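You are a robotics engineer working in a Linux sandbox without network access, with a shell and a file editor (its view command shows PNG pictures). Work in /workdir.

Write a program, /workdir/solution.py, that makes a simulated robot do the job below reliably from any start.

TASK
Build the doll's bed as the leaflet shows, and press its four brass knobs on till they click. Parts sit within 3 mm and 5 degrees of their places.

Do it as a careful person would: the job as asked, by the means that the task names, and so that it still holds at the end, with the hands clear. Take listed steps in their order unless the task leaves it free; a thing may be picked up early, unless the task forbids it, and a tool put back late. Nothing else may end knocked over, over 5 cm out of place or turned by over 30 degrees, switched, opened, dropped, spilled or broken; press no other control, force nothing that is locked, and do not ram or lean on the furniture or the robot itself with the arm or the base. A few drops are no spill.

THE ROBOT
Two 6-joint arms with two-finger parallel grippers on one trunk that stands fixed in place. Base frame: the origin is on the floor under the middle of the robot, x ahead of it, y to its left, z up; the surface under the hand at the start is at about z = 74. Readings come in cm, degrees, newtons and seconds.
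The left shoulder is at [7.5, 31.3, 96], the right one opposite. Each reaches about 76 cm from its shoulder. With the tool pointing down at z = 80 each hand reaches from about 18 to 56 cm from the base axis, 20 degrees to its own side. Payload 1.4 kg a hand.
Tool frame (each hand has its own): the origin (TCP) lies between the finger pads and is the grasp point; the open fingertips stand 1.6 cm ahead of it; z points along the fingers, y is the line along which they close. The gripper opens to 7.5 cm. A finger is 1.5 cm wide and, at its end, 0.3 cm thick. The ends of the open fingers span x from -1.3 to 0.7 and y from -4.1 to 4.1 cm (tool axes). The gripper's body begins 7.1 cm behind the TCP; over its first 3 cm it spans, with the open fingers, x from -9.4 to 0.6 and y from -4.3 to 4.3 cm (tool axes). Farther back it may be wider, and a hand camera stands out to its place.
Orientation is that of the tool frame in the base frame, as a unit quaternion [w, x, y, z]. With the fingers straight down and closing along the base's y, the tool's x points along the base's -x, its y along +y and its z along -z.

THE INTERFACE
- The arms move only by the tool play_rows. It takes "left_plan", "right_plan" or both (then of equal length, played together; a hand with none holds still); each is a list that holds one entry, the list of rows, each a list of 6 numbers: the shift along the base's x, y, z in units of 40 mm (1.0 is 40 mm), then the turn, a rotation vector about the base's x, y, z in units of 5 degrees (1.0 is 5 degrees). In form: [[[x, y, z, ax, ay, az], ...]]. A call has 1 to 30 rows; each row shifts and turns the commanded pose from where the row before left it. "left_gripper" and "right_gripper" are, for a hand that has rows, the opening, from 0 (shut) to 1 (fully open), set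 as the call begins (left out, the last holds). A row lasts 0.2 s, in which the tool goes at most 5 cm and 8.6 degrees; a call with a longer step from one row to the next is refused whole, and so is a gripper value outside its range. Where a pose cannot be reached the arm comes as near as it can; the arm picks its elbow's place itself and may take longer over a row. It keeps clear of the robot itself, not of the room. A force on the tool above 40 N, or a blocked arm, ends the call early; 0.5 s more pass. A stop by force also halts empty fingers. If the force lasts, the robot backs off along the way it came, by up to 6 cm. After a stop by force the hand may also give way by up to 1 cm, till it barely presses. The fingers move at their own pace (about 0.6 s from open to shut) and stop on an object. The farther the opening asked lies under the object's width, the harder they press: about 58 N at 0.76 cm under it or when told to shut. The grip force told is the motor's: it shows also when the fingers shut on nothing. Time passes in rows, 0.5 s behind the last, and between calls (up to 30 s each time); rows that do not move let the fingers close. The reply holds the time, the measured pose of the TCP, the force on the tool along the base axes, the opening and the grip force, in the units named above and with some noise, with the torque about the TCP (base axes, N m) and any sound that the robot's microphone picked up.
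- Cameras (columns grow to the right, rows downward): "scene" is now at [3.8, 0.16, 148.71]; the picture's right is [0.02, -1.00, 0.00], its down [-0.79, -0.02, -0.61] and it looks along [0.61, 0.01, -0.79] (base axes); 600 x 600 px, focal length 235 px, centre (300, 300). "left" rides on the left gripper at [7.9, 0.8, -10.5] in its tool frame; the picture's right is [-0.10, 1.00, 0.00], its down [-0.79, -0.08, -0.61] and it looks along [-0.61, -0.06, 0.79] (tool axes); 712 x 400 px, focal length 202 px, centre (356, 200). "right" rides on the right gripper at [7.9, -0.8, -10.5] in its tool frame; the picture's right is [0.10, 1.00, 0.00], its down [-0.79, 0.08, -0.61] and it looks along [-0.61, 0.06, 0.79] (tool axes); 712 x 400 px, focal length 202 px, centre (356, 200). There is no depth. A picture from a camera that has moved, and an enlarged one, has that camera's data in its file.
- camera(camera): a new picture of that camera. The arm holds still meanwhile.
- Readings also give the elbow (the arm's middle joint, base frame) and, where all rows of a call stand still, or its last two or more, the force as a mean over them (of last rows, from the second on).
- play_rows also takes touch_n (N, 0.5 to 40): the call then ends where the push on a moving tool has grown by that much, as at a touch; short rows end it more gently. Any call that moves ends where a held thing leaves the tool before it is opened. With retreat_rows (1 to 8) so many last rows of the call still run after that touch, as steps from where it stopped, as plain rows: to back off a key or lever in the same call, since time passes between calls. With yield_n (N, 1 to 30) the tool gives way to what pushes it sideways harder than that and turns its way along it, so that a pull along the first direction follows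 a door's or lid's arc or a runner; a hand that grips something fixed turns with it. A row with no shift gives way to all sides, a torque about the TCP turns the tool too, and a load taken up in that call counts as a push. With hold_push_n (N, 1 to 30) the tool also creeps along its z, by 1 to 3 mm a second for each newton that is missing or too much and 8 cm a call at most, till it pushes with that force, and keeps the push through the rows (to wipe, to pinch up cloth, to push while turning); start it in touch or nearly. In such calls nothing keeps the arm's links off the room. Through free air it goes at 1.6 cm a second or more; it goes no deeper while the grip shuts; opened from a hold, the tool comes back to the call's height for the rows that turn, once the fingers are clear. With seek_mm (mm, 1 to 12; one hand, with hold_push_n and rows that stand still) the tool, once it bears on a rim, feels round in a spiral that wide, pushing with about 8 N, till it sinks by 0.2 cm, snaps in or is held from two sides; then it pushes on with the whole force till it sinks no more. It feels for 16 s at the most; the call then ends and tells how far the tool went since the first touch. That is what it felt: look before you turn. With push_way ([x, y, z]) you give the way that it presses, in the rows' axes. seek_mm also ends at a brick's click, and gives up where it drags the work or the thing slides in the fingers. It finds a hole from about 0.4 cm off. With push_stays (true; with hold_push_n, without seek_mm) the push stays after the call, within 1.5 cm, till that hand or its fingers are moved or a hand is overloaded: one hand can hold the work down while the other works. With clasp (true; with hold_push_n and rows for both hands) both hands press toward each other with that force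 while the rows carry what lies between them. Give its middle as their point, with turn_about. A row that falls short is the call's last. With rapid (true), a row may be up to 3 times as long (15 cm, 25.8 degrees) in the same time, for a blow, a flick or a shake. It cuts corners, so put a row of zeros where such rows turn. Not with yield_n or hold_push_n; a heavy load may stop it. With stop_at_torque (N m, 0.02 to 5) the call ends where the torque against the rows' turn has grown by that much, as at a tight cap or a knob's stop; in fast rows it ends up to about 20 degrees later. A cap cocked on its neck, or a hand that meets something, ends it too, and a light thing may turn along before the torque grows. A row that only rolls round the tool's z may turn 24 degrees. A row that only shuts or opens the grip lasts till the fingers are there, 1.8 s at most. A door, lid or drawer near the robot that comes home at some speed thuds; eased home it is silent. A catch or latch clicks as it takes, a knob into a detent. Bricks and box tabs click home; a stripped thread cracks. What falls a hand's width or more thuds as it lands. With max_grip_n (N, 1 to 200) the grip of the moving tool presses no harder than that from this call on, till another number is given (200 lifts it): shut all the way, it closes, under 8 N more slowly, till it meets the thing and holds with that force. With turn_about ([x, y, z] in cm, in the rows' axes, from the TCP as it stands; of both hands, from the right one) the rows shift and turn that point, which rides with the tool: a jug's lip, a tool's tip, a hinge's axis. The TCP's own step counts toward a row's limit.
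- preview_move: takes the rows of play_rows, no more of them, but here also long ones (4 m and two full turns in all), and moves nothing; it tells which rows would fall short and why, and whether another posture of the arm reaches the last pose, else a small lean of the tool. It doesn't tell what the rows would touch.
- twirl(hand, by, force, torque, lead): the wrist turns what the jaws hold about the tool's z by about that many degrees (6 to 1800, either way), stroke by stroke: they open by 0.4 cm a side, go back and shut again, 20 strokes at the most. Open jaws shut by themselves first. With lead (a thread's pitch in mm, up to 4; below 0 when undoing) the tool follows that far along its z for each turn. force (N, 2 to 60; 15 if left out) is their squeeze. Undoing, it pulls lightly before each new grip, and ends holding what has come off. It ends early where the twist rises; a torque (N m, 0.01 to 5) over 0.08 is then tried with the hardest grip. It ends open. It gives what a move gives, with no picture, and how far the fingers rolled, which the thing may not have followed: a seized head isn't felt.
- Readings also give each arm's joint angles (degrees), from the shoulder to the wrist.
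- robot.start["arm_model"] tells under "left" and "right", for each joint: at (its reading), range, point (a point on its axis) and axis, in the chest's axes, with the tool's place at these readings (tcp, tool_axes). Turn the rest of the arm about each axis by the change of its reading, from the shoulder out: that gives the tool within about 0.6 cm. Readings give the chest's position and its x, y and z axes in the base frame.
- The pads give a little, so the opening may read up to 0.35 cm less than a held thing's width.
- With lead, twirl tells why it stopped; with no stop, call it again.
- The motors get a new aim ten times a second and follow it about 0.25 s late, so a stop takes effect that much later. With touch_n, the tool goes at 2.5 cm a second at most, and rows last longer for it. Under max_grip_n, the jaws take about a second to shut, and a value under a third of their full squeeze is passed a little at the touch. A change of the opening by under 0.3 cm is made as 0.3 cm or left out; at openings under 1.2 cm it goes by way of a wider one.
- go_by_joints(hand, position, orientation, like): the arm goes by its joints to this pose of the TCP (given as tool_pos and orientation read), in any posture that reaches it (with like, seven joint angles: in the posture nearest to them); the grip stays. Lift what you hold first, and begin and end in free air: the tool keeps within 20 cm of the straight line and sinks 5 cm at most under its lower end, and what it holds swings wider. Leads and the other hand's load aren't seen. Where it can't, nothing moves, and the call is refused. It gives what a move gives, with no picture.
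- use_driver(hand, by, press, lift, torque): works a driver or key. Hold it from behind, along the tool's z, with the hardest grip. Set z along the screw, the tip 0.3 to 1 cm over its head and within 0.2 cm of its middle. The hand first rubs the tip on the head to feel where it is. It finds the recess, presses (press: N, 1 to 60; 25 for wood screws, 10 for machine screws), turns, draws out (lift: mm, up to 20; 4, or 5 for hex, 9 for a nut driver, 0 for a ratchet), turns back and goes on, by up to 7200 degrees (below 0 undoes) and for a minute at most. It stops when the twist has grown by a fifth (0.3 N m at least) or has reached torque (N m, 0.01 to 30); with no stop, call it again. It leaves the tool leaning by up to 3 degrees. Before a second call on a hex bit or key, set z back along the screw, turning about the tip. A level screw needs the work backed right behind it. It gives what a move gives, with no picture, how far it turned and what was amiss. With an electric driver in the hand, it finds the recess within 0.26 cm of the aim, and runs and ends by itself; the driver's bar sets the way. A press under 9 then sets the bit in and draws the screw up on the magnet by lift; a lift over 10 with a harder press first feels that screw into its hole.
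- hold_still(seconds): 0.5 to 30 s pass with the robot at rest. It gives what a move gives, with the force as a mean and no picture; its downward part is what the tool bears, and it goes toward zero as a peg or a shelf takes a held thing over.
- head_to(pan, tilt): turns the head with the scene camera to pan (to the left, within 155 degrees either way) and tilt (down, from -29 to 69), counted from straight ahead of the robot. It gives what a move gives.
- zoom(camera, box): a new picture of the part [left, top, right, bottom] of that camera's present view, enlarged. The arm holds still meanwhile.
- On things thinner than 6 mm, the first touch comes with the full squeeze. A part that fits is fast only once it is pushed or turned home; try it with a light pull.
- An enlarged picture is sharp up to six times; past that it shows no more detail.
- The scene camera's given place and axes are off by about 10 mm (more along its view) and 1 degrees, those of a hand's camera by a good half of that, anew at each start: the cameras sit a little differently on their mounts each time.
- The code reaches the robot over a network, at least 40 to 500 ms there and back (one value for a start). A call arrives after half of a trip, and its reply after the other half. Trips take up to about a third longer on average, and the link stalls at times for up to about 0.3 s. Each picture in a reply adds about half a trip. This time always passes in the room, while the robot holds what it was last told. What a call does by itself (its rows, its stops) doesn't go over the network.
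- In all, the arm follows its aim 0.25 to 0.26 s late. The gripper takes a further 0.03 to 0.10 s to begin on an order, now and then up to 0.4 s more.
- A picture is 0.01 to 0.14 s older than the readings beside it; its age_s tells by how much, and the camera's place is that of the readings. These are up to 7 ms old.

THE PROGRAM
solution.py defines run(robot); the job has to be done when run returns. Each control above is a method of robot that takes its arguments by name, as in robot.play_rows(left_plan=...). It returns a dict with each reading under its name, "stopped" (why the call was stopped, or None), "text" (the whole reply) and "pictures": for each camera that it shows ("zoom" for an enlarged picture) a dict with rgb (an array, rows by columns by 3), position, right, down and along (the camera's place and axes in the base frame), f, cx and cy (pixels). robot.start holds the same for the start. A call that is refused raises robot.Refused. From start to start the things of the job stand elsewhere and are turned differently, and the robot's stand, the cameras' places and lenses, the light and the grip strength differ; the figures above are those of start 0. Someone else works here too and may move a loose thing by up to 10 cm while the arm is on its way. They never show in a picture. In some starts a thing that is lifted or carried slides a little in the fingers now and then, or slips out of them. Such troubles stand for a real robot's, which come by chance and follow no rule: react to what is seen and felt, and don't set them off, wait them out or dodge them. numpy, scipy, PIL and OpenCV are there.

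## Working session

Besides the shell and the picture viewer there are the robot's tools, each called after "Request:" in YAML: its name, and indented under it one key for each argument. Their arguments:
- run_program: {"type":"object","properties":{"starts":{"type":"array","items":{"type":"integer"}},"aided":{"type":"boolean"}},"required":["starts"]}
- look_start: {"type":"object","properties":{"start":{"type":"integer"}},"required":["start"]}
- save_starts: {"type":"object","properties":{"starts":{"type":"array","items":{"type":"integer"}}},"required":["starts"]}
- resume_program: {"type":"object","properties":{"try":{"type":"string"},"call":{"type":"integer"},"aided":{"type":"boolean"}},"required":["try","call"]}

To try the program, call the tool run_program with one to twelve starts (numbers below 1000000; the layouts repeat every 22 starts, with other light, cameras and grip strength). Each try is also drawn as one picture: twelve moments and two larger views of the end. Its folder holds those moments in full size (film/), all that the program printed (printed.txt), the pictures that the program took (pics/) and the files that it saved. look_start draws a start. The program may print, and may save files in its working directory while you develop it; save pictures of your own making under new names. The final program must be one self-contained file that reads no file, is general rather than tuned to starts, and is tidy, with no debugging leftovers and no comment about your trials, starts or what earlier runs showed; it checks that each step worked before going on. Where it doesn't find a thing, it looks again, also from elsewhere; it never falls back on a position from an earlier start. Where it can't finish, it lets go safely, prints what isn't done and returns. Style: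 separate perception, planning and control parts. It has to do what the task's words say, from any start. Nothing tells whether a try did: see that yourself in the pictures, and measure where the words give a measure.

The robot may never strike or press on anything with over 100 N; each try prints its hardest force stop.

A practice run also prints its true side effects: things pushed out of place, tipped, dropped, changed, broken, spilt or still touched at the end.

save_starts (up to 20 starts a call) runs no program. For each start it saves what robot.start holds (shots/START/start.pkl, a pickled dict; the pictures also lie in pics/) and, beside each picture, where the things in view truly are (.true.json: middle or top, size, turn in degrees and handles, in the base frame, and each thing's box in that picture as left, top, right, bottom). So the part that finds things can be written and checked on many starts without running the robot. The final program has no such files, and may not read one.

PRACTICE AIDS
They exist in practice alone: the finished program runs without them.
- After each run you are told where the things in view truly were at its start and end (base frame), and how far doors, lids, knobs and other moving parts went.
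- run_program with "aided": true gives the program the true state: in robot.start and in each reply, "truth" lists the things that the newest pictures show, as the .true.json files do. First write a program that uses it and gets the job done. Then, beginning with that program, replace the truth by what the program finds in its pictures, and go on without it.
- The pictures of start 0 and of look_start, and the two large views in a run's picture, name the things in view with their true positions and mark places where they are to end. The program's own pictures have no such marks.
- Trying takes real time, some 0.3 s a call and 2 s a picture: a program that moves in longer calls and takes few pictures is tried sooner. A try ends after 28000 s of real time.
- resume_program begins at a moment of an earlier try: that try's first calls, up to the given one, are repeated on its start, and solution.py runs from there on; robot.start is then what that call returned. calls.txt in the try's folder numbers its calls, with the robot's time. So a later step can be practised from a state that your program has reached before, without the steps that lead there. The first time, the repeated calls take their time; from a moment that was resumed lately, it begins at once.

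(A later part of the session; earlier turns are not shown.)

```bash
cd /workdir; cat src/i_hand.py
```

```text
# ======================================================================================
# Control: what a hand does with a part
# ======================================================================================

JOINT_SETS = np.array(list(itertools.product((False, True), repeat=6))[1:])


def best_nudge(rows, miss):
    """The step of the fewest and steadiest joints that takes away a miss (in tolerances)."""
    def trial(used):
        own, step = rows[:, used], np.zeros(6)
        step[used] = np.linalg.solve(own.T @ own + 0.15 * np.eye(used.sum()), own.T @ miss)
        left = miss - rows @ step
        scatter = np.sum((own * Drive.SCATTER[used]) ** 2)
        return left @ left + scatter + 0.15 * step @ step + 100 * max(0, np.abs(left).max() - 0.7), step

    return min(map(trial, JOINT_SETS), key=first)[1]


class Hand:
    GATE, BITES, DROP = 0.4, (0.45, 0.62), 0.3
    IN_GRIP = freedom((0.35, 0.06, 0.35), (0.8, 4, 0.8))
    BALL_IN_GRIP = freedom((0.25, 0.06, 0.25), 6)
    PUSHES, HARDER_PUSHES = (12, 18, 24, 29, 12, 24, 30), (35, 40, 46, 52)

    def __init__(self, world, planner, arm):
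        self.world, self.planner, self.arm, self.drive = world, planner, arm, arm.drive
        self.load, self.grasp, self.origin, self.taken_at = None, None, None, None

    # ---- moving -----------------------------------------------------------------------

    def _checked(self, stopped):
        """Takes in what a move did, and notices a lost part or a stop."""
        self.world.update()
        if self.load is not None and self.arm.opening < self.grasp.width - 0.45:
            part, self.load = self.load, None
            if part.slot is None:
                self.world.forget(part)
            else:
                part.set_loose(level_with_slot(part))
            raise Setback(f"the {part.kind} left the fingers")
        if stopped:
            raise Setback(f"the arm stopped: {stopped}")

    def _joints_for(self, pose):
        """The joint angles for a tool pose, or for one close by if the arm can't quite reach it."""
        calibration, linkage = self.arm.calibration, self.arm.linkage
        q = np.clip(calibration.solve(pose.p, pose.R, nearest=True), linkage.low + 0.5, linkage.high - 0.5)
        if calibration.pose(q).gap_to(pose)[0] > 0.8:
            raise Setback("a pose is out of reach")
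        return q

    def _reaches(self, pose):
        return self.arm.linkage.room(self.arm.calibration.solve(pose.p, pose.R)) > 0.5

    def travel(self, goal, opening=None):
        """Goes round everything to these joint angles."""
        widest = max(opening or 0, self.arm.opening)
        route = self.arm.linkage.room(goal) > 0.5 and self.planner.route(self.arm, goal, widest, self.load)
        if not route:
            raise Setback("no way is clear")
        self._checked(self.drive.travel(route, opening))

    def go_near(self, pose, opening=None):
        self.travel(self.planner.vantage(self.arm, pose, opening or self.arm.opening, self.load), opening)

    def glide(self, *poses, speed=1.1, opening=None):
        """Takes the tool along straight lines through these poses, by `speed` cm a row."""
        path = []
        for a, b in zip((self.arm.tool.pose, *poses), poses):
            shift, turn = a.gap_to(b)
            path += [self._joints_for(a.toward(b, share)) for share in eased(max(shift, turn / 4) / speed)]
        self._checked(self.drive.follow(path, opening))

    def rise(self, height):
        """Goes straight up, as far as the arm reaches."""
        tool = self.arm.tool.pose
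        within = list(filter(self._reaches, (tool.shifted(EZ * height * share) for share in (1, 0.8, 0.6, 0.4))))
        if within:
            self.glide(within[0])

    def rest(self):
        if np.abs(self.arm.q - rest_joints(self.arm)).max() > 5:
            self.travel(rest_joints(self.arm))

    def face(self, slot):
        """Turns the hand's camera on a joint from the side; returns whether it could."""
        q = self.planner.lookout(self.arm, slot)
        route = q is not None and self.planner.route(self.arm, q, FULL_OPENING)
        if route:
            self._checked(self.drive.travel(route, FULL_OPENING))
        return bool(route)

    def _motion(self, points):
        """How points that ride on the tool move for a degree of each joint."""
        J = self.arm.linkage.jacobian(self.arm.q + self.arm.calibration.error(self.arm.q))
        return J[:3].T + cross(J[3:].T[None], (points - self.arm.tool.pose.p)[:, None])

    def _miss(self, body, goal, keys, above=0.0):
        """How the joints move key points, and how far those are off, in tolerances.

        A body that is to wait `above` its goal has to be where the shoulder alone would take it there.
        """
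        points = body.pose(keys[:, :3])
        motion, miss = self._motion(points), goal(keys[:, :3]) - points
        if above:
            slant = motion[:, 1] / motion[:, 1, 2:] - EZ
            miss = miss - slant * miss[:, 2:] + EZ * above
            motion = motion - slant[:, None] * motion[..., 2:]
        rows = np.swapaxes(motion @ goal.R / keys[:, None, 3:], 1, 2).reshape(-1, 6)
        return rows, (miss @ goal.R / keys[:, 3:]).ravel()

    def error(self, body, goal, keys, above=0.0):
        return np.abs(self._miss(body, goal, keys, above)[1]).max()

    def steer(self, body, goal, keys, above=0.0, slack=1.0, tries=8):
        """Nudges the joints till a body is at its goal; returns how many nudges that took."""
        errors = []
        for count in range(tries):
            rows, miss = self._miss(body, goal, keys, above)
            errors.append(np.abs(miss).max() / slack)
            caught = count > 2 and min(errors[-3:]) > max(2.5, 0.8 * errors[-4])
            if caught or errors[-1] <= 1 + 0.04 * count:
                return count
            self._checked(self.drive.follow([self.arm.q + best_nudge(rows / slack, miss / slack)]))
        return tries

    def _drag(self, shift):
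        """Shifts the tool against friction: its aim runs on till it has followed."""
        q, start, way, lead = self.arm.q, self.arm.tool.pose, unit(shift), 0.0
        step = self._joints_for(start.shifted(way)) - q
        ready = np.select([step > 0.4, step < -0.4], list(q + self.drive.leads(q)), self.drive.idle(q))
        for _ in range(14):
            left = (start.p + shift - self.arm.tool.pose.p) @ way
            if left < 0.05:
                break
            lead += min(left, 0.2)
            self._checked(self.drive.play([ready + lead * step] * 2))
        self._checked(self.drive.play([self.drive.idle(self.arm.q)]))

    def _dip(self, body, level):
        """Takes a body's origin to a level by the shoulder alone, the steadiest way up or down."""
        sign = np.sign(level - body.pose.p[2])
        for count in range(4):
            way = level - body.pose.p[2]
            if way * sign < 0.12:
                break
            step = (way + sign * 0.2 * count) / self._motion(body.pose.p[None])[0, 1, 2]
            path = [self.arm.q + (0, step * share, 0, 0, 0, 0) for share in (0.5, 1)]
            self._checked(self.drive.follow(path, adapt=False))

    def _roomiest(self, poses, width, obstacles):
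        """The opening that leaves the fingers most room about a part of this width, and that room."""
        q = np.array([self.arm.calibration.solve(pose.p, pose.R) for pose in poses])
        openings = width + np.array([0.9, 1.2, 1.6, 2.1, 2.8])
        heights = np.array([self.planner.clearance(self.arm, q[0], opening, []) for opening in openings])
        openings = openings[~(heights < min(0.4, heights[0] - 0.03))]
        gaps = [min(np.nan_to_num(self.planner.clearance(self.arm, q, opening, obstacles, floor=False)).min(),
                    (opening - width) / 2) for opening in openings]
        return openings[np.argmax(gaps)], max(gaps)

    # ---- taking -----------------------------------------------------------------------

    def _approach(self, part, pick, span, lift):
        """Comes down till the open fingers stand about a part; returns False if they have no room or reach."""
        poses = [pick.shifted(EZ * lift * share) for share in (0, 0.3, 0.6)]
        if not all(map(self._reaches, poses)):
            return False
        board = [self.world.board] * bool(part.corners()[:, 2].min() < self.world.BOARD_LEVEL - 0.5)
        opening, room = self._roomiest(poses, span, self.planner.obstacles(part) + board)
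        if room < 0.05:
            return False
        stages = [min(lift, 3.2), 1.4] if room < 0.7 else []
        self.glide(pick.shifted(EZ * (lift - 0.6)), pick.shifted(EZ * (stages + [0])[0]), opening=opening)
        for height, below in zip(stages, stages[1:] + [0]):
            self.steer(self.arm.tool, pick.shifted(EZ * height), FINGER_KEYS, slack=1.2, tries=3)
            self.glide(pick.shifted(EZ * below), speed=0.6)
        self.steer(self.arm.tool, pick, FINGER_KEYS, tries=6)
        if self.error(self.arm.tool, pick, FINGER_KEYS) > 2.5:
            self.rise(lift)
            raise Setback(f"something keeps the fingers from the {part.kind}")
        if board and self.arm.tool.pose.p[2] > pick.p[2] + 0.15:
            self._dip(self.arm.tool, self.arm.tool.pose.p[2] + 0.2)
        return True

    def _close_on(self, part, grasp, pick):
        self._checked(self.drive.grip(0))
        if not (1 if grasp.rough else grasp.width - 0.4) < self.arm.opening < grasp.width + 0.35:
            self._checked(self.drive.grip(grasp.span + 1.2))
            self.rise(self.planner.LIFT)
            raise Setback(f"the fingers didn't get the {part.kind}")
        off = self.arm.tool.pose.twist_to(pick).reshape(2, 3) @ self.arm.tool.pose.R
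        part.parent, part.local = self.arm.tool, Pose(off[0] * (1, 0, 1), rot_vec(off[1] * EY)) @ grasp.local.inv
        part.doubt = self.BALL_IN_GRIP if part.kind == "knob" else self.IN_GRIP
        self.load, self.origin = part, part.pose if grasp.rough else pick @ grasp.local.inv
        self.grasp, self.taken_at = Grasp(grasp.local, min(grasp.width, self.arm.opening + 0.05), 0), self.arm.tool.pose

    def take(self, carry):
        """Picks a part up; returns False if a close look finds it lying otherwise than planned for."""
        part, grasp, lift = carry.part, carry.grasp, self.planner.LIFT
        expected = part.pose
        self.go_near(carry.pick.shifted(EZ * lift), grasp.span + 2)
        if not self.world.inspect(part, self.arm):
            raise Setback(f"the {part.kind} isn't where it was")
        found = nearest_twin(part.kind, part.pose, expected)
        shift, turn = expected.gap_to(found)
        pick = found @ expected.inv @ carry.pick
        if shift > 2 or turn > 15 or not self._approach(part, pick, grasp.span, lift):
            return False
        self._close_on(part, grasp, pick)
        self.rise(lift)
        if part.kind in BARS:
            self._check_grip(self.world.fit([self.world.hand_view(self.arm)], {part: part.doubt}))
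        return True

    def _check_grip(self, fit):
        if self.load.kind in BARS and self.world.slippage(self.load, fit) > 1.8:
            raise Setback(f"the {self.load.kind} is held too far from where it should be")

    def _stand_over(self, carry, opening):
        """Looks at a part of the bed from just above; returns the tool's pose for working on it."""
        part, expected = carry.part, carry.part.pose
        self.go_near(carry.pick.shifted(EZ * self.planner.LOW_LIFT), opening)
        if self.world.study(self.arm, part.corners()).quality(part) < self.world.POOR + 0.2 * (part.kind == "knob"):
            if part.kind == "knob":
                self.world.forget(part)
            raise Setback(f"the {part.kind} isn't where it was put")
        if part.kind == "knob":
            return carry.pick.shifted(part.pose.p - expected.p)
        return nearest_twin(part.kind, part.pose, expected) @ expected.inv @ carry.pick

    def _reach_for(self, carry):
        """Brings the open fingers about a part of the bed; returns the tool's pose for it."""
        pick = self._stand_over(carry, carry.grasp.width + 2.4)
        if not self._approach(carry.part, pick, carry.grasp.width, self.planner.LOW_LIFT):
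            raise Setback(f"the fingers can't get about the {carry.part.kind}")
        self.steer(self.arm.tool, pick, FINGER_KEYS, slack=0.6, tries=4)
        return pick

    # ---- putting ----------------------------------------------------------------------

    def _tool_for(self, pose, height=0.0):
        return nearest_twin(self.load.kind, pose, self.load.pose).shifted(EZ * height) @ self.load.local.inv

    def bring(self, pose, height):
        """Carries the held part to some height over a pose."""
        tool = pose.shifted(EZ * height) @ self.load.local.inv
        shift, turn = self.arm.tool.pose.gap_to(tool)
        if norm((tool.p - self.arm.tool.pose.p)[:2]) < 1.5 and turn < 10:
            self.glide(tool)
        else:
            self.go_near(tool)

    def let_go(self, settled, height):
        """Opens the fingers and draws them up; the part is expected to come to rest at a pose."""
        part, tool = self.load, self.arm.tool.pose
        poses = [tool.shifted(EZ * height * share) for share in (0, 0.3, 0.6)]
        opening, _ = self._roomiest(poses, self.grasp.width, self.planner.obstacles(part))
        self.load = None
        part.set_loose(settled, 2.5)
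        self._checked(self.drive.grip(opening))
        if abs(tool.R[2, 1]) > 0.4:  # the lower finger would take the part up again
            self.glide(tool.shifted(-1.6 * tool.R[:, 2]))
        self.rise(height)

    def set_down(self, carry):
        part, lift = self.load, self.planner.LIFT
        self.bring(carry.release, lift)
        self.world.look(self.arm, {part: part.doubt})
        goal = self._tool_for(carry.release)
        self.glide(goal.shifted(EZ * (lift - 1)), goal)
        self.steer(self.arm.tool, goal, FINGER_KEYS * (1, 1, 1, 2, 3, 1), tries=3)
        self.let_go(carry.settled, lift)

    def _study(self, slot):
        """Looks closely at the held part and its joint."""
        part = self.load
        if part.family == "panel":
            part.local = flat_on_pads(part.local)
        focus = np.vstack([joint_points(part.kind, pose) for pose in (slot.gate, part.pose)])
        for leeway in (1, 3):
            fit = self.world.study(self.arm, focus, {part: part.doubt * leeway})
            if min(fit.quality(body) for body in [part] + [s.part for s in slot.supports]) > self.world.POOR:
                self._check_grip(fit)
                return
        raise Setback(f"the {part.kind} or its joint isn't where it should show")

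    def _gate(self, slot):
        return nearest_twin(slot.kind, slot.gate, self.load.pose)

    def _line_up(self, slot):
        """Brings the held part to wait just over its gate; returns whether a look finds it about there."""
        part, keys, errors = self.load, JOINT_KEYS[slot.kind], [np.inf]
        lift, above = (EZ * self.DROP, 0) if part.family == "end" else (0, self.GATE)
        for count in range(6):
            if self.steer(part, self._gate(slot).shifted(lift), keys, above):
                self._study(slot)
            errors.append(self.error(part, self._gate(slot).shifted(lift), keys, above))
            if errors[-1] < 1.4 + 0.15 * count or errors[-1] > 0.8 * errors[-2] > 2.8:
                break
        return errors[-1] < 3.5

    def _enter(self, slot):
        """Lowers the held part a little way through its gate; returns whether it went in."""
        part = self.load
        for bite in self.BITES:
            self._dip(part, slot.gate.p[2] - bite)
            self._study(slot)
            gate = self._gate(slot)
            off = (joint_points(part.kind, part.pose) - joint_points(part.kind, gate)) @ gate.R
            if off[:, 2].max() < -0.22 and np.abs(off[:, :2]).max() < 0.45:
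                return True
            if off[:, 2].max() > -0.08:
                break
        self._dip(part, gate.p[2] + self.GATE)
        self._study(slot)
        return False

    def _insert(self, slot):
        """Takes the held part from over its slot into its joint; returns whether it went."""
        part, clear = self.load, slot.top - slot.entry + 0.9
        self.drive.refresh()
        self._study(slot)
        self.glide(self._tool_for(slot.gate, clear + 1.0), self._tool_for(slot.gate, clear + 0.1))
        self._study(slot)
        self.steer(part, self._gate(slot), JOINT_KEYS[slot.kind], clear, slack=2.2, tries=4)
        for _ in range(4):
            if not self._line_up(slot):
                return False
            if part.family == "end" or self._enter(slot):
                return True
        return False

    def _back_out(self, slot):
        """Lifts the held part clear of its joint; if the bed comes along, puts both back."""
        part, low = self.load, self.arm.tool.pose
        height = part.pose.p[2] - slot.pose.p[2]
        self.rise(max(slot.hover - height, 0.5))
        fit = self.world.study(self.arm, joint_points(part.kind, slot.gate), {part: part.doubt * 2})
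        if height < slot.entry and any(fit.quality(support.part) < self.world.POOR for support in slot.supports):
            self.glide(low)
            self.let_go(part.pose, self.planner.LIFT)
            raise Setback(f"the {part.kind} stuck in its joint")

    def seat(self, slot):
        """Puts the held part in its slot and lets go, or else lifts it clear; returns which."""
        part, inside = self.load, False
        try:
            inside = self._insert(slot)
        finally:
            if self.load is not None and not inside:
                self._back_out(slot)
        if inside:
            height = part.pose.p[2] - slot.pose.p[2]
            if part.family == "panel":
                for level in np.linspace(height, 0.6, int(height / 3) + 2)[1:]:
                    self.glide(self._tool_for(slot.pose, level), speed=0.6)
            self.let_go(nearest_twin(part.kind, slot.pose, part.pose), self.planner.LIFT - 1.5 * (part.kind == "knob"))
        return inside

    # ---- working on the bed -----------------------------------------------------------

    def shunt(self, carry, slot):
        """Shifts a rail on the ends' bars till it drops, or presses it down if it rides on nothing.

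        The fingers stand off-centre about a tooth and close by steps; the rail falls away from under them.
        """
        rail, tool, opening = carry.part, self.arm.tool, carry.grasp.width + 1.8
        pick = self._stand_over(carry, opening)
        hitch = slot.hitch(rail.pose, [np.argmax(np.abs(pick.R[:, 1] @ slot.pose.R))])
        pick = pick.shifted(slot.shunt(rail.pose, hitch)) if hitch else pick
        self.glide(pick.shifted(EZ * 2.2), pick.shifted(EZ * 1.1))
        self.steer(tool, pick, FINGER_KEYS, above=0.9, slack=0.7, tries=5)
        if hitch:
            self._dip(tool, pick.p[2])
            for room in (1.4, 1.0, 0.6, 0.2, 0.7):
                self._checked(self.drive.grip(carry.grasp.width + room))
        else:
            self._dip(tool, pick.p[2] - 0.3 - (rail.pose.p - slot.pose.p)[2])
        self.rise(self.planner.LIFT)

    def square(self, carry, slot):
        """Shifts the end in a slot sideways into line: lifts it there, or drags it by its panel."""
        part, end, before = carry.part, slot.part, carry.part.pose
        self._close_on(part, carry.grasp, self._reach_for(carry))
        part.place(nearest_twin(part.kind, part.pose, before), self.arm.tool)
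        try:
            for _ in range(5):
                self._study(part.slot)
                if abs(skew(slot)) < 0.06:
                    break
                if part is end:
                    self.steer(end, slot.pose.shifted(EZ * self.DROP), JOINT_KEYS[end.kind], tries=4)
                else:
                    play = end.pose.inv(part.pose.p)[0]
                    self._drag(-skew(slot) * slot.pose.R[:, 0])
                    end.local = end.local @ Pose(EX * (end.pose.inv(part.pose.p)[0] - play))
        finally:
            if self.load is not None:
                self.let_go(level_with_slot(part), self.planner.LIFT)

    def press(self, carry, earlier):
        """Takes a knob that stands on its peg from above and bears down on it till it clicks.

        A knob that is cocked jams under any force, so a new grip comes before a harder push.
        """
        self._reach_for(carry)
        self._checked(self.drive.grip(0))
        held = self.arm.opening
        if abs(held - carry.grasp.width) < 0.4:
            self.drive.bear_down(self.PUSHES + self.HARDER_PUSHES[:earlier])
        self._checked(self.drive.grip(carry.grasp.width + 2))
        self.rise(self.planner.LOW_LIFT + 1)
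        if held < 1:
            self.world.forget(carry.part)
            raise Setback("the knob isn't on its peg")
```

```bash
cd /workdir; cat src/g_plan.py
```

```text
# ======================================================================================
# Planning: reach, clearance, routes and the order of moves
# ======================================================================================

class Carry:
    """One pick and put: the tool's pose at the pick, and the part's pose when let go."""

    def __init__(self, part, arm, grasp, pick, release, cost):
        self.part, self.arm, self.grasp, self.pick, self.release = part, arm, grasp, pick, release
        self.cost, self.settled = cost, None


def cheapest(carries):
    return min((carry for carry in carries if carry), key=lambda carry: carry.cost, default=None)


def gap_between(part, bodies):
    balls = part.solid.balls
    return (box_gaps(part.pose(balls[:, :3]), bodies) - balls[:, 3]).min()


def stacked(poses):
    return np.array([pose.p for pose in poses]), np.array([pose.R for pose in poses])


def chained(a, b):
    """Each pose of one stack chained with each of another."""
    return (a[0][..., None, :] + np.einsum("...ij,nj->...ni", a[1], b[0]), a[1][..., None, :, :] @ b[1])


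class Planner:
    LIFT, LOW_LIFT, FALL = 5.0, 2.8, 0.2
    PLAY = 0.55
    LOW_MARGIN, HIGH_MARGIN = np.array([4, 4, 15, 4, 4, 4]), np.array([4, 4, 9, 4, 4, 4])
    TRANSIT_GAP = 2.2
    BEAM = screen((-6, 6, -10, 10, 0, 70))  # along the scene camera's line of sight

    def __init__(self, world):
        self.world = world
        behind = BOARD_HALF[0] + 2
        keep_out = screen((behind, 70, -25, 25, -1, 8), (behind + 2, 70, -25, 25, -1, 27),
                          (behind + 2, 70, -80, 80, -1, 4), (-60, 70, -100, -70, -1, 100))
        self.fixtures = [Frame(Pose(), world.board, keep_out),
                         Frame(Pose(), None, screen(*(np.transpose(b).ravel() for b in TRUNK_BOXES)))]
        self.slots = []

    def obstacles(self, *without):
        return [thing for thing in self.world.things if thing not in without] + self.fixtures

    def last_slot(self, kind):
        return [slot for slot in self.slots if slot.kind == kind][-1]

    def ghosts(self, slots):
        """The parts that the bed still lacks, as bodies in their places."""
        return [Frame(slot.pose, None, SOLIDS[slot.kind]) for slot in slots if slot.part is None]

    def _gaps(self, centres, radii, obstacles, floor):
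        """Least distance of each set of balls from the obstacles and from what they stand on."""
        flat = centres.reshape(-1, 3)
        low, high = flat.min(0), flat.max(0)
        near = [body for body in obstacles if norm(np.clip(middle := body.pose(body.solid.centre), low, high) - middle)
                < body.solid.radius + 10]
        gaps = box_gaps(centres, near)
        if floor:
            table = centres[..., 2] - self.world.board.pose.p[2] + BOARD_THICK
            gaps = np.minimum(gaps, np.minimum(table, box_gaps(centres, [self.world.board])) + 0.15)
        return (gaps - radii).min(-1)

    def clearance(self, arm, q, opening, obstacles, load=None, floor=True):
        """Least gap of the arm at these readings; its bulkier parts count as larger than they are."""
        places, axes = arm.calibration.chain(q)
        hand = gripper_balls(opening)
        hand[:, 3] += 0.5 * (hand[:, 2] < -4.5)
        if load is not None:
            hand = np.vstack([hand, np.c_[load.local(load.solid.balls[:, :3]), load.solid.balls[:, 3]]])
        sets = [(places[-1], axes[-1], hand)] + [(places[k], axes[k], balls + (0, 0, 0, 1))
                                                 for k, balls in LINK_BALLS.items()]
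        centres = np.concatenate([p[..., None, :] + balls[:, :3] @ np.swapaxes(R, -1, -2) for p, R, balls in sets], -2)
        return self._gaps(centres, np.concatenate([balls[:, 3] for *_, balls in sets]), obstacles, floor)

    def _strain(self, arm, q):
        room = np.minimum(q - arm.linkage.low - self.LOW_MARGIN, arm.linkage.high - self.HIGH_MARGIN - q)
        room = np.nan_to_num(room, nan=-1).min(-1)
        return np.where(room > 0, ramp(room, 14, 0), np.inf)

    def rate(self, arm, p, R, opening, width, rise, obstacles=None):
        """Cost of coming down by `rise` to each tool pose and closing there; without obstacles, an estimate."""
        cost = np.full(p.shape[:-1], np.inf)
        corners = box(-0.5, 0.6, -opening / 2, opening / 2, TIP_Z, TIP_Z)[::2]
        corners = np.vstack([corners, box(-9.8, 0.6, -4.9, 4.9, -5.4, -5.4)[::2], (12, 0, -10.5)])
        lowest = p[..., 2] + (R[..., 2, :] @ corners.T).min(-1)
        pick = (lowest > floor_at(self.world.board, p[..., 0], p[..., 1]) - 0.9 * (obstacles is not None)) & (R[..., 2, 2] < 0.3)
        p, R = p[pick], R[pick]
        qs = [arm.calibration.solve(p + EZ * rise * share, R) for share in (0, 1)]
        own = np.maximum(*(self._strain(arm, q) for q in qs))
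        own += ramp(np.linalg.norm(p - arm.linkage.base, axis=1), 40, 70) + np.nan_to_num(ramp(qs[0][:, 2], 50, 37))
        within = np.isfinite(own)
        if obstacles is not None and within.any():
            low, high = (q[within] for q in qs)
            gap = self.clearance(arm, np.array([low, (2 * low + high) / 3, high]), opening, obstacles).min(0)
            gap = np.minimum(gap, self.clearance(arm, low, width, []))
            own[within] += np.where(gap > 0.2, 2 * ramp(gap, 0.55, 0.2), np.inf)
        cost[pick] = own
        return cost

    def options(self, arm, kind, grasps, poses, rise, obstacles=None, picking=False):
        """For each pose of a part and each grasp: the least cost, and the symmetry that gives it."""
        turns, extra = zip(*symmetries(kind))
        p, R = chained(chained(stacked(poses), stacked(turns)),
                       stacked([grasp.approach if picking else grasp.local for grasp in grasps]))
        jaws = [((grasp.span if picking else grasp.width) + 2 * self.PLAY, grasp.width) for grasp in grasps]
        cost = np.zeros(p.shape[:-1])
        for jaw in set(jaws):
            same = np.all(np.equal(jaws, jaw), 1)
            cost[..., same] = self.rate(arm, p[:, :, same], R[:, :, same], *jaw, rise, obstacles)
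        cost += np.array(extra)[:, None]
        return cost.min(1), cost.argmin(1)

    def picks(self, part, arm, grasps, obstacles, rise=LIFT):
        """The grasps that can take a part as it lies, each with its cost and tool pose, best first."""
        if not grasps:
            return []
        cost, turn = self.options(arm, part.kind, grasps, [part.pose], rise, obstacles, picking=True)
        turns = symmetries(part.kind)
        return sorted(((c + grasp.cost, grasp, part.pose @ turns[k][0] @ grasp.approach)
                       for c, k, grasp in zip(cost[0], turn[0], grasps) if np.isfinite(c)), key=first)

    def _carry(self, part, arm, picks, pose, rise, obstacles):
        if not picks:
            return None
        put, turn = self.options(arm, part.kind, [grasp for _, grasp, _ in picks], [pose], rise, obstacles)
        k = np.argmin(total := put[0] + [cost for cost, _, _ in picks])
        release = pose @ symmetries(part.kind)[turn[0, k]][0]
        return Carry(part, arm, *picks[k][1:], release, total[k]) if np.isfinite(total[k]) else None

    @staticmethod
    def _grasps(part, rough):
        return (rough_grasps if rough else grasps_of)(part.kind, nearest_roll(part.kind, part.pose))

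    def direct(self, part, slot, rough=False, ghosts=(), exact=True):
        """The cheapest way of taking a part to its slot in one grip, or None."""
        if rough and part.kind == "knob":
            return None
        grasps = self._grasps(part, rough)
        at_pick, at_put = (self.obstacles(*w) + list(ghosts) if exact else None for w in ((), (part,)))
        return cheapest(self._carry(part, arm, self.picks(part, arm, grasps, at_pick), slot.pose,
                                    HOVER[part.kind], at_put) for arm in self.world.arms)

    def handle(self, part, ghosts=()):
        """The best grasp on a part of the bed, to press it or to shift it; or None."""
        grasps = pressing_grasps() if part.kind == "knob" else grasps_of(part.kind)
        return cheapest(Carry(part, arm, grasp, tool, part.pose, cost) for arm in self.world.arms for cost, grasp, tool
                        in self.picks(part, arm, grasps, self.obstacles() + list(ghosts), self.LOW_LIFT)[:1])

    def straddle(self, rail, slot):
        """The best stand for the fingers about a rail that has to be shunted to its seat; or None."""
        pose, obstacles = nearest_twin(rail.kind, rail.pose, slot.pose), self.obstacles(rail)
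        for grasps in shunting_grasps(slot.hitch(pose)):
            tools, width, carries = [pose @ grasp.local for grasp in grasps], grasps[0].width, []
            for arm in self.world.arms:
                costs = self.rate(arm, *stacked(tools), width + 2 * self.PLAY, width, self.LOW_LIFT, obstacles)
                carries += [Carry(rail, arm, grasp, tool, rail.pose, cost + grasp.cost)
                            for grasp, tool, cost in zip(grasps, tools, costs) if np.isfinite(cost)]
            if carries:
                return cheapest(carries)
        return None

    def room_before(self, kind):
        """What the bed takes up on the felt by the time that parts of a kind have their turn."""
        if family(kind) == "end" or kind == "rail" and self.slots[1].part is None:
            return self.ghosts(self.slots[:{"tall end": 0, "short end": 1, "rail": 2}[kind]])
        middle = self.slots[0].pose.toward(self.slots[1].pose, 0.5)
        return [Frame(middle, None, screen((-9.6, 9.6, -16.1, 16.1, 0, 7.5)))] + self.ghosts(self.slots[:2])

    def _spots(self, part, obstacles, count=300):
        """Free places on the felt, each as the pose of letting go, the pose after, and a cost."""
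        random, board, solid = np.random.default_rng(0), self.world.board.pose, part.solid
        roll = nearest_roll(part.kind, part.pose)
        if part.kind == "knob":
            rolls, count = [(90, 90)], count // 2
        elif part.family == "end" or roll == 0:
            rolls = [(0, 0)]
        else:
            rolls = [(roll - 53 * np.sign(roll), roll - 90 * np.sign(roll)), (roll, roll)]
        tries = count * (60 if part.kind == "rail" else 15)
        shares = random.random((tries, 2)) ** (1.6, 1)
        middles = board(np.c_[2 - BOARD_HALF + shares * (2 * BOARD_HALF - (9, 4)), np.zeros(tries)])
        yaws = random.uniform(0, 360, tries)
        lying = resting(part.kind, rot(EX, rolls[0][1]), 0, 0, 0)
        spread = lying(solid.balls[:, :3]) @ np.swapaxes(spin(2, yaws), 1, 2)
        borne = middles[:, None] + spread * (0.7 if part.kind in BARS else 1)
        inside = np.all(np.abs(board.inv(borne)[..., :2]) < BOARD_HALF - 2, (1, 2))
        gaps = np.zeros(tries)
        gaps[inside] = np.min([box_gaps((middles[:, None] + spread)[inside] + EZ * rise, obstacles) - solid.balls[:, 3]
                               for rise in (0, self.LIFT)], (0, 2))
        spots = []
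        for angles in rolls:
            topples = angles[0] != angles[1]
            for k in np.flatnonzero(gaps > 1.8 + 1.2 * topples)[:count // len(rolls)]:
                release, after = (resting(part.kind, rot(EZ, yaws[k]) @ rot(EX, roll), *middles[k]) for roll in angles)
                spots.append((release.shifted(EZ * self.FALL * (1 + topples)), after, 1.5 * ramp(gaps[k], 6, 1.8)))
        return spots

    def park(self, part, slot, rough=False, for_long=False):
        """A carry to a free place from which the part goes best to its slot, or None."""
        arms, kind = self.world.arms, part.kind
        picks = [self.picks(part, arm, self._grasps(part, rough), self.obstacles()) for arm in arms]
        bed = self.room_before(kind) if for_long else []
        spots = self._spots(part, self.obstacles(part) + bed) if any(picks) and part.family != "panel" else []
        if not spots:
            return None
        release, settled, crowding = zip(*spots)
        earlier = self.ghosts(self.slots[:self.slots.index(slot)])
        fixed = self.obstacles(*self.world.loose(), self.world.holder) + earlier
        seated = Part(kind, slot.pose)
        puts = [self.picks(seated, arm, grasps_of(kind), fixed, HOVER[kind]) for arm in arms]

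        def legs(ends, poses):
            cost = np.full((len(arms), len(poses)), np.inf)
            for k, (arm, own) in enumerate(zip(arms, ends)):
                if own:
                    before, grasps, _ = zip(*own[:14])
                    cost[k] = (self.options(arm, kind, grasps, poses, self.LIFT)[0] + before).min(1)
            return cost

        there, onward = legs(picks, release), legs(puts, settled)
        away = np.array([[norm((pose.p - arm.linkage.base)[:2]) for pose in settled] for arm in arms])
        detour = (12 + away.max(0) / 20 + 10 * ramp(away.min(0), 44, 62)
                  + [abs(nearest_roll(kind, pose)) / 15 * (kind != "knob") for pose in settled])
        hopeful, safe = (there.min(0) + ahead + crowding for ahead in (np.minimum(onward.min(0), detour), detour))
        best = None
        for k in dict.fromkeys([*np.argsort(hopeful)[:40], *np.argsort(safe)[:20]]):
            if hopeful[k] >= (best.cost - 0.7 if best else np.inf):
                continue
            a, b = there[:, k].argmin(), onward[:, k].argmin()
            carry = self._carry(part, arms[a], picks[a][:30], release[k], self.LIFT, self.obstacles(part))
            after = Part(kind, settled[k])
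            if carry and not (for_long and self.in_the_way(after)):
                again = self.picks(after, arms[b], [grasp for _, grasp, _ in puts[b]],
                                   self.obstacles(part) + earlier + [after])
                ahead = {grasp: cost - grasp.cost for cost, grasp, _ in puts[b]}
                carry.settled = settled[k]
                carry.cost += min([detour[k]] + [cost + ahead[grasp] for cost, grasp, _ in again]) + crowding[k]
                best = cheapest((best, carry))
        return best

    def put_aside(self, part, arm, origin, taken_at):
        """A carry that takes a held part to a free place on the felt, or back to where it lay.

        Where its grip allows neither, the tool goes back to where it took the part.
        """
        grasp, obstacles = Grasp(part.local.inv, arm.opening, 0), self.obstacles(part)
        aloft = 50 * (origin.p[2] > self.world.BOARD_LEVEL + 2.5)
        spots = [((taken_at @ part.local).shifted(EZ * 2 * self.FALL), origin, 99),
                 (origin.shifted(EZ * self.FALL), origin, 1.5 + aloft)]
        spots += self._spots(part, obstacles + self.room_before(part.kind))
        cost, turn = self.options(arm, part.kind, [grasp], [spot[0] for spot in spots], self.LIFT, obstacles)
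        k = np.argmin(cost[:, 0] + [spot[2] for spot in spots])
        carry = Carry(part, arm, grasp, None, spots[k][0] @ symmetries(part.kind)[turn[k, 0]][0], cost[k, 0])
        carry.settled = spots[k][1]
        return carry

    def next_carry(self, parts, slot, for_long=False):
        """The best next move toward filling a slot with one of these parts, or None."""
        best = None
        for parking, rough, extra in ((False, False, 0), (True, False, 2), (False, True, 2), (True, True, 5)):
            if best and best.cost < extra + 3 or for_long and not parking:
                continue
            carry = cheapest(self.park(part, slot, rough, for_long) if parking else self.direct(part, slot, rough)
                             for part in parts)
            if carry:
                carry.cost += 2 * parking
            best = cheapest((best, carry))
        return best

    def in_the_way(self, part):
        """Whether a loose part lies in the bed's room, or so near that it couldn't be taken later."""
        room = self.room_before(part.kind)
        gap = gap_between(part, room)
        if part.family in ("panel", "holder") or gap > 12:
            return False
        if gap < (4 if part.family == "end" else 1.2):
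            return True
        turn = self.slots.index(self.last_slot(part.kind)) - (part.kind == "rail" and self.slots[1].part is None)
        before = [Frame(slot.actual, None, SOLIDS[slot.kind]) for slot in self.slots[:turn]]
        now, then = (min([9] + [pick[0] for arm in self.world.arms for pick in
                                self.picks(part, arm, self._grasps(part, False), self.fixtures + bed)[:1]])
                     for bed in ([], before))
        return then > now + 3 or then == 9

    def choose_site(self):
        """Lays the bed along the board's near edge, where it takes the fewest moves to build."""
        board, ranked = self.world.board.pose, []
        for y in np.arange(-26, 26.1, 1.5):
            self.slots = bed_slots(board @ Pose((10.4 - BOARD_HALF[0], y, 0)))
            if max(abs(slot.pose.p[1]) for slot in self.slots[:2]) < 40:
                ranked.append((self._site_cost(), self.slots))
        ranked.sort(key=first)
        best = (np.inf, ranked[0][1])
        for cost, self.slots in ranked:
            if cost < best[0]:
                best = min(best, (cost + self._reach_cost(), self.slots), key=first)
        self.slots = best[1]
        self.world.bed.local = self.slots[0].pose.toward(self.slots[1].pose, 0.5)

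    def _site_cost(self):
        cost = 0.0
        for thing in self.world.things:
            weight = {"rail": 8, "end": 0, "panel": 100, "holder": 100}.get(thing.family, 4)
            if weight:
                gap = gap_between(thing, self.room_before(thing.kind))
                cost += weight * ramp(gap, 3.0 if weight == 100 else 6.0, 1.2)
            if thing.family in ("end", "rail", "slat"):
                carry = self.direct(thing, self.last_slot(thing.kind), exact=False)
                cost += min(carry.cost if carry else np.inf, 6)
        return cost

    def _reach_cost(self):
        """The cost of the steps that leave no choice: the far rail, the panels and the far knobs."""
        ends, rail = self.ghosts(self.slots[:2]), Part("rail", self.slots[2].pose)
        costs = [min([60] + [pick[0] for arm in self.world.arms for pick in
                             self.picks(rail, arm, grasps_of("rail"), ends + self.fixtures, HOVER["rail"])[:1]])]
        things, self.world.parts = self.world.parts, self.world.loose("tall panel") + self.world.loose("short panel")
        for slot in self.slots[9:11]:
            for panel in self.world.loose(slot.kind):
                carry = self.direct(panel, slot, ghosts=ends)
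                costs.append(carry.cost if carry else 60)
                self.world.parts = [part for part in self.world.parts if part is not panel]
        for slot in self.slots[11:13]:
            carry = self.handle(Part("knob", slot.pose), ends)
            costs.append(1.5 * carry.cost if carry else 60)
        self.world.parts = things
        return sum(costs)

    def vantage(self, arm, pose, opening, load=None):
        """Joint angles at or near a tool pose, with room for the errors that only a look takes away."""
        offsets = np.mgrid[-3:3.1:1.5, -3:3.1:1.5, 0:4.1:2].reshape(3, -1).T
        offsets = offsets[np.argsort(np.linalg.norm(offsets, axis=1))]
        q = arm.calibration.solve(pose.p + offsets * np.array([1, 0.5])[:, None, None], pose.R + 0 * offsets[..., None])
        within = np.all(arm.linkage.room(q) > 2, 0)
        if not within.any():
            return q[0, 0]
        gaps, midway = self.clearance(arm, q[:, within], opening, self.obstacles(load), load)
        merit = np.minimum(gaps, self.TRANSIT_GAP + 0.3) - 0.15 * np.linalg.norm(offsets[within], axis=1)
        merit -= 1.5 * ramp(q[0, within, 2], 40, 24)
        return q[0, within][np.argmax(merit - 5 * (midway < min(gaps[0], 1.0) - 0.1))]

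    def _other_arm(self, arm):
        return [body for other in self.world.arms if other is not arm for body in other.bodies]

    def lookout(self, arm, slot):
        """Joint angles from which the idle arm's camera sees a joint from the side, or None."""
        focus = joint_points(slot.kind, slot.gate) + EZ * 0.3
        middle, side = focus.mean(0), np.sign(arm.linkage.base[1])
        bearing, height, away, roll, askance = (values.ravel() for values in np.meshgrid(
            side * np.arange(45, 151, 15), (15, 25, 35, 47), (30, 38, 48, 60), (-45, 0, 45), (-32, 0, 32)))
        R = spin(2, bearing + 180) @ spin(1, 90 + height) @ spin(2, roll)
        ways, R = -R[..., 2], R @ spin(0, askance) @ rot(EY, 18)
        eyes = middle + ways * away[:, None]
        q = arm.calibration.solve(eyes - R @ arm.camera.local.p, R)
        sight = unit(self.world.scene.pose.p - middle)
        merit = np.linalg.norm(cross(ways, sight), axis=1) * np.minimum(1, 42 / away) - 0.15 * self._strain(arm, q)
        merit -= 0.05 * (askance != 0)
        if slot.kind in PANELS:  # seen squarely, a plate doesn't show how it is turned
            merit -= 0.36 * ramp(np.abs(ways @ slot.pose.R[:, 1]), 0.7, 1)
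        q, eyes, merit = (values[np.isfinite(merit)] for values in (q, eyes, merit))
        if not len(q):
            return None
        working = self._other_arm(arm)
        screens = working + [part for part in self.world.parts
                             if part.slot and part.slot not in slot.supports]
        points, eyes = np.tile(focus, (len(q), 1)), np.repeat(eyes, len(focus), 0)
        hidden = np.any([body.solid.hides(body.pose.inv(points), body.pose.inv(eyes), 0.4) for body in screens], 0)
        merit -= 0.6 * hidden.reshape(len(q), -1).mean(1) + 0.0008 * np.abs(q - arm.q).max(1)
        lowered = [Frame(body.pose.shifted(-EZ * HOVER[slot.kind]), None, body.solid) for body in working]
        beam = Frame(Pose(middle, swing(EZ, sight)), None, self.BEAM)
        rooms = [self.clearance(arm, q, arm.opening, bodies, floor=False)
                 for bodies in (self.obstacles(), working + lowered, [beam])]
        merit -= 0.2 * ramp(rooms[1], 9, 5) + 0.3 * ramp(rooms[2], 3, -2)
        clear = (rooms[0] > 3) & (rooms[1] > 5) & (rooms[2] > -2)
        return q[clear][np.argmax(merit[clear])] if clear.any() else None

    def route(self, arm, goal, opening, load=None):
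        """Joint waypoints from where the arm is to a goal, clear of everything; or None."""
        overhung = [body for body in self.fixtures[:1] if load is not None and gap_between(load, [body]) < 0.5]
        obstacles = [body for body in self.obstacles(load) if body not in overhung] + self._other_arm(arm)
        start = arm.q
        ends = self.clearance(arm, np.array([start, goal]), opening, obstacles, load)
        tools = [arm.calibration.pose(q) for q in (start, goal)]

        def raised(q, tool):
            upward = [arm.calibration.solve(tool.p + EZ * rise, tool.R) for rise in (4, 9, 15, 22)]
            upward = [[node] for node in upward if arm.linkage.room(node) > 3]
            tipped = [nodes + [(nodes or [q])[0] - (0, angle, 0, 0, 0, 0)]
                      for nodes in [[]] + upward[:2] for angle in (12, 24, 36)]
            outward = [[q + (angle * np.sign(arm.linkage.base[1]), 0, 0, 0, 0, 0)] for angle in (15, 30)]
            return [[q] + nodes for nodes in [[]] + upward + tipped + outward]

        def shortfall(a, b):
            key = a.tobytes() + b.tobytes()
            if key not in checked:
                qs = np.linspace(a, b, int(np.abs(b - a).max() / 2) + 2)
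                places = arm.calibration.chain(qs)[0][-1]
                needed = np.min([gap - 0.15 + 0.25 * np.maximum(np.linalg.norm(places - tool.p, axis=1) - 4, 0)
                                 for gap, tool in zip(ends, tools)], 0)
                checked[key] = np.max(np.minimum(needed, self.TRANSIT_GAP)
                                      - self.clearance(arm, qs, opening, obstacles, load))
            return checked[key]

        checked, paths = {}, []
        for a, b in itertools.product(raised(start, tools[0]), raised(goal, tools[1])):
            paths += [a + b[::-1], a + [rest_joints(arm)] + b[::-1]]
        paths.sort(key=lambda path: np.sum(np.linalg.norm(np.diff(path, axis=0) * (1, 1, 1, .6, .5, .3), axis=1) + 5))
        for allowed in (0.0, 0.7):
            for path in paths:
                legs = sorted(zip(path, path[1:]), key=lambda leg: np.abs(leg[1] - leg[0]).max())
                if all(shortfall(a, b) <= allowed for a, b in legs):
                    return path[1:]
        return wander(start, goal, lambda a, b: arm.linkage.room(b) > 0.5 and shortfall(a, b) <= 0.3)


def wander(start, goal, passable):
    """Waypoints from a start to a goal, found by growing a tree of free legs from each; or None."""
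    random, trees = np.random.default_rng(0), ([[start]], [[goal]])
    for count in range(500):
        own, other = trees[count % 2], trees[1 - count % 2]
        aim = random.normal(start + random.random() * (goal - start), 25)
        branch = min(own, key=lambda path: norm(path[-1] - aim))
        node = branch[-1] + unit(aim - branch[-1]) * random.uniform(5, 25)
        if passable(branch[-1], node):
            own.append(branch + [node])
            facing = min(other, key=lambda path: norm(path[-1] - node))
            if passable(node, facing[-1]):
                path, route = (own[-1] + facing[::-1])[::-1 if count % 2 else 1], []
                while len(path) > 1:
                    path = path[max([1] + [k for k in range(2, len(path)) if passable(path[0], path[k])]):]
                    route.append(path[0])
                return route
    return None


def rest_joints(arm):
    """Drawn back and up, so that the scene camera sees the whole board."""
    return np.array([5 * np.sign(arm.linkage.base[1]), -35, 85, 75, 0, 0.0])
```

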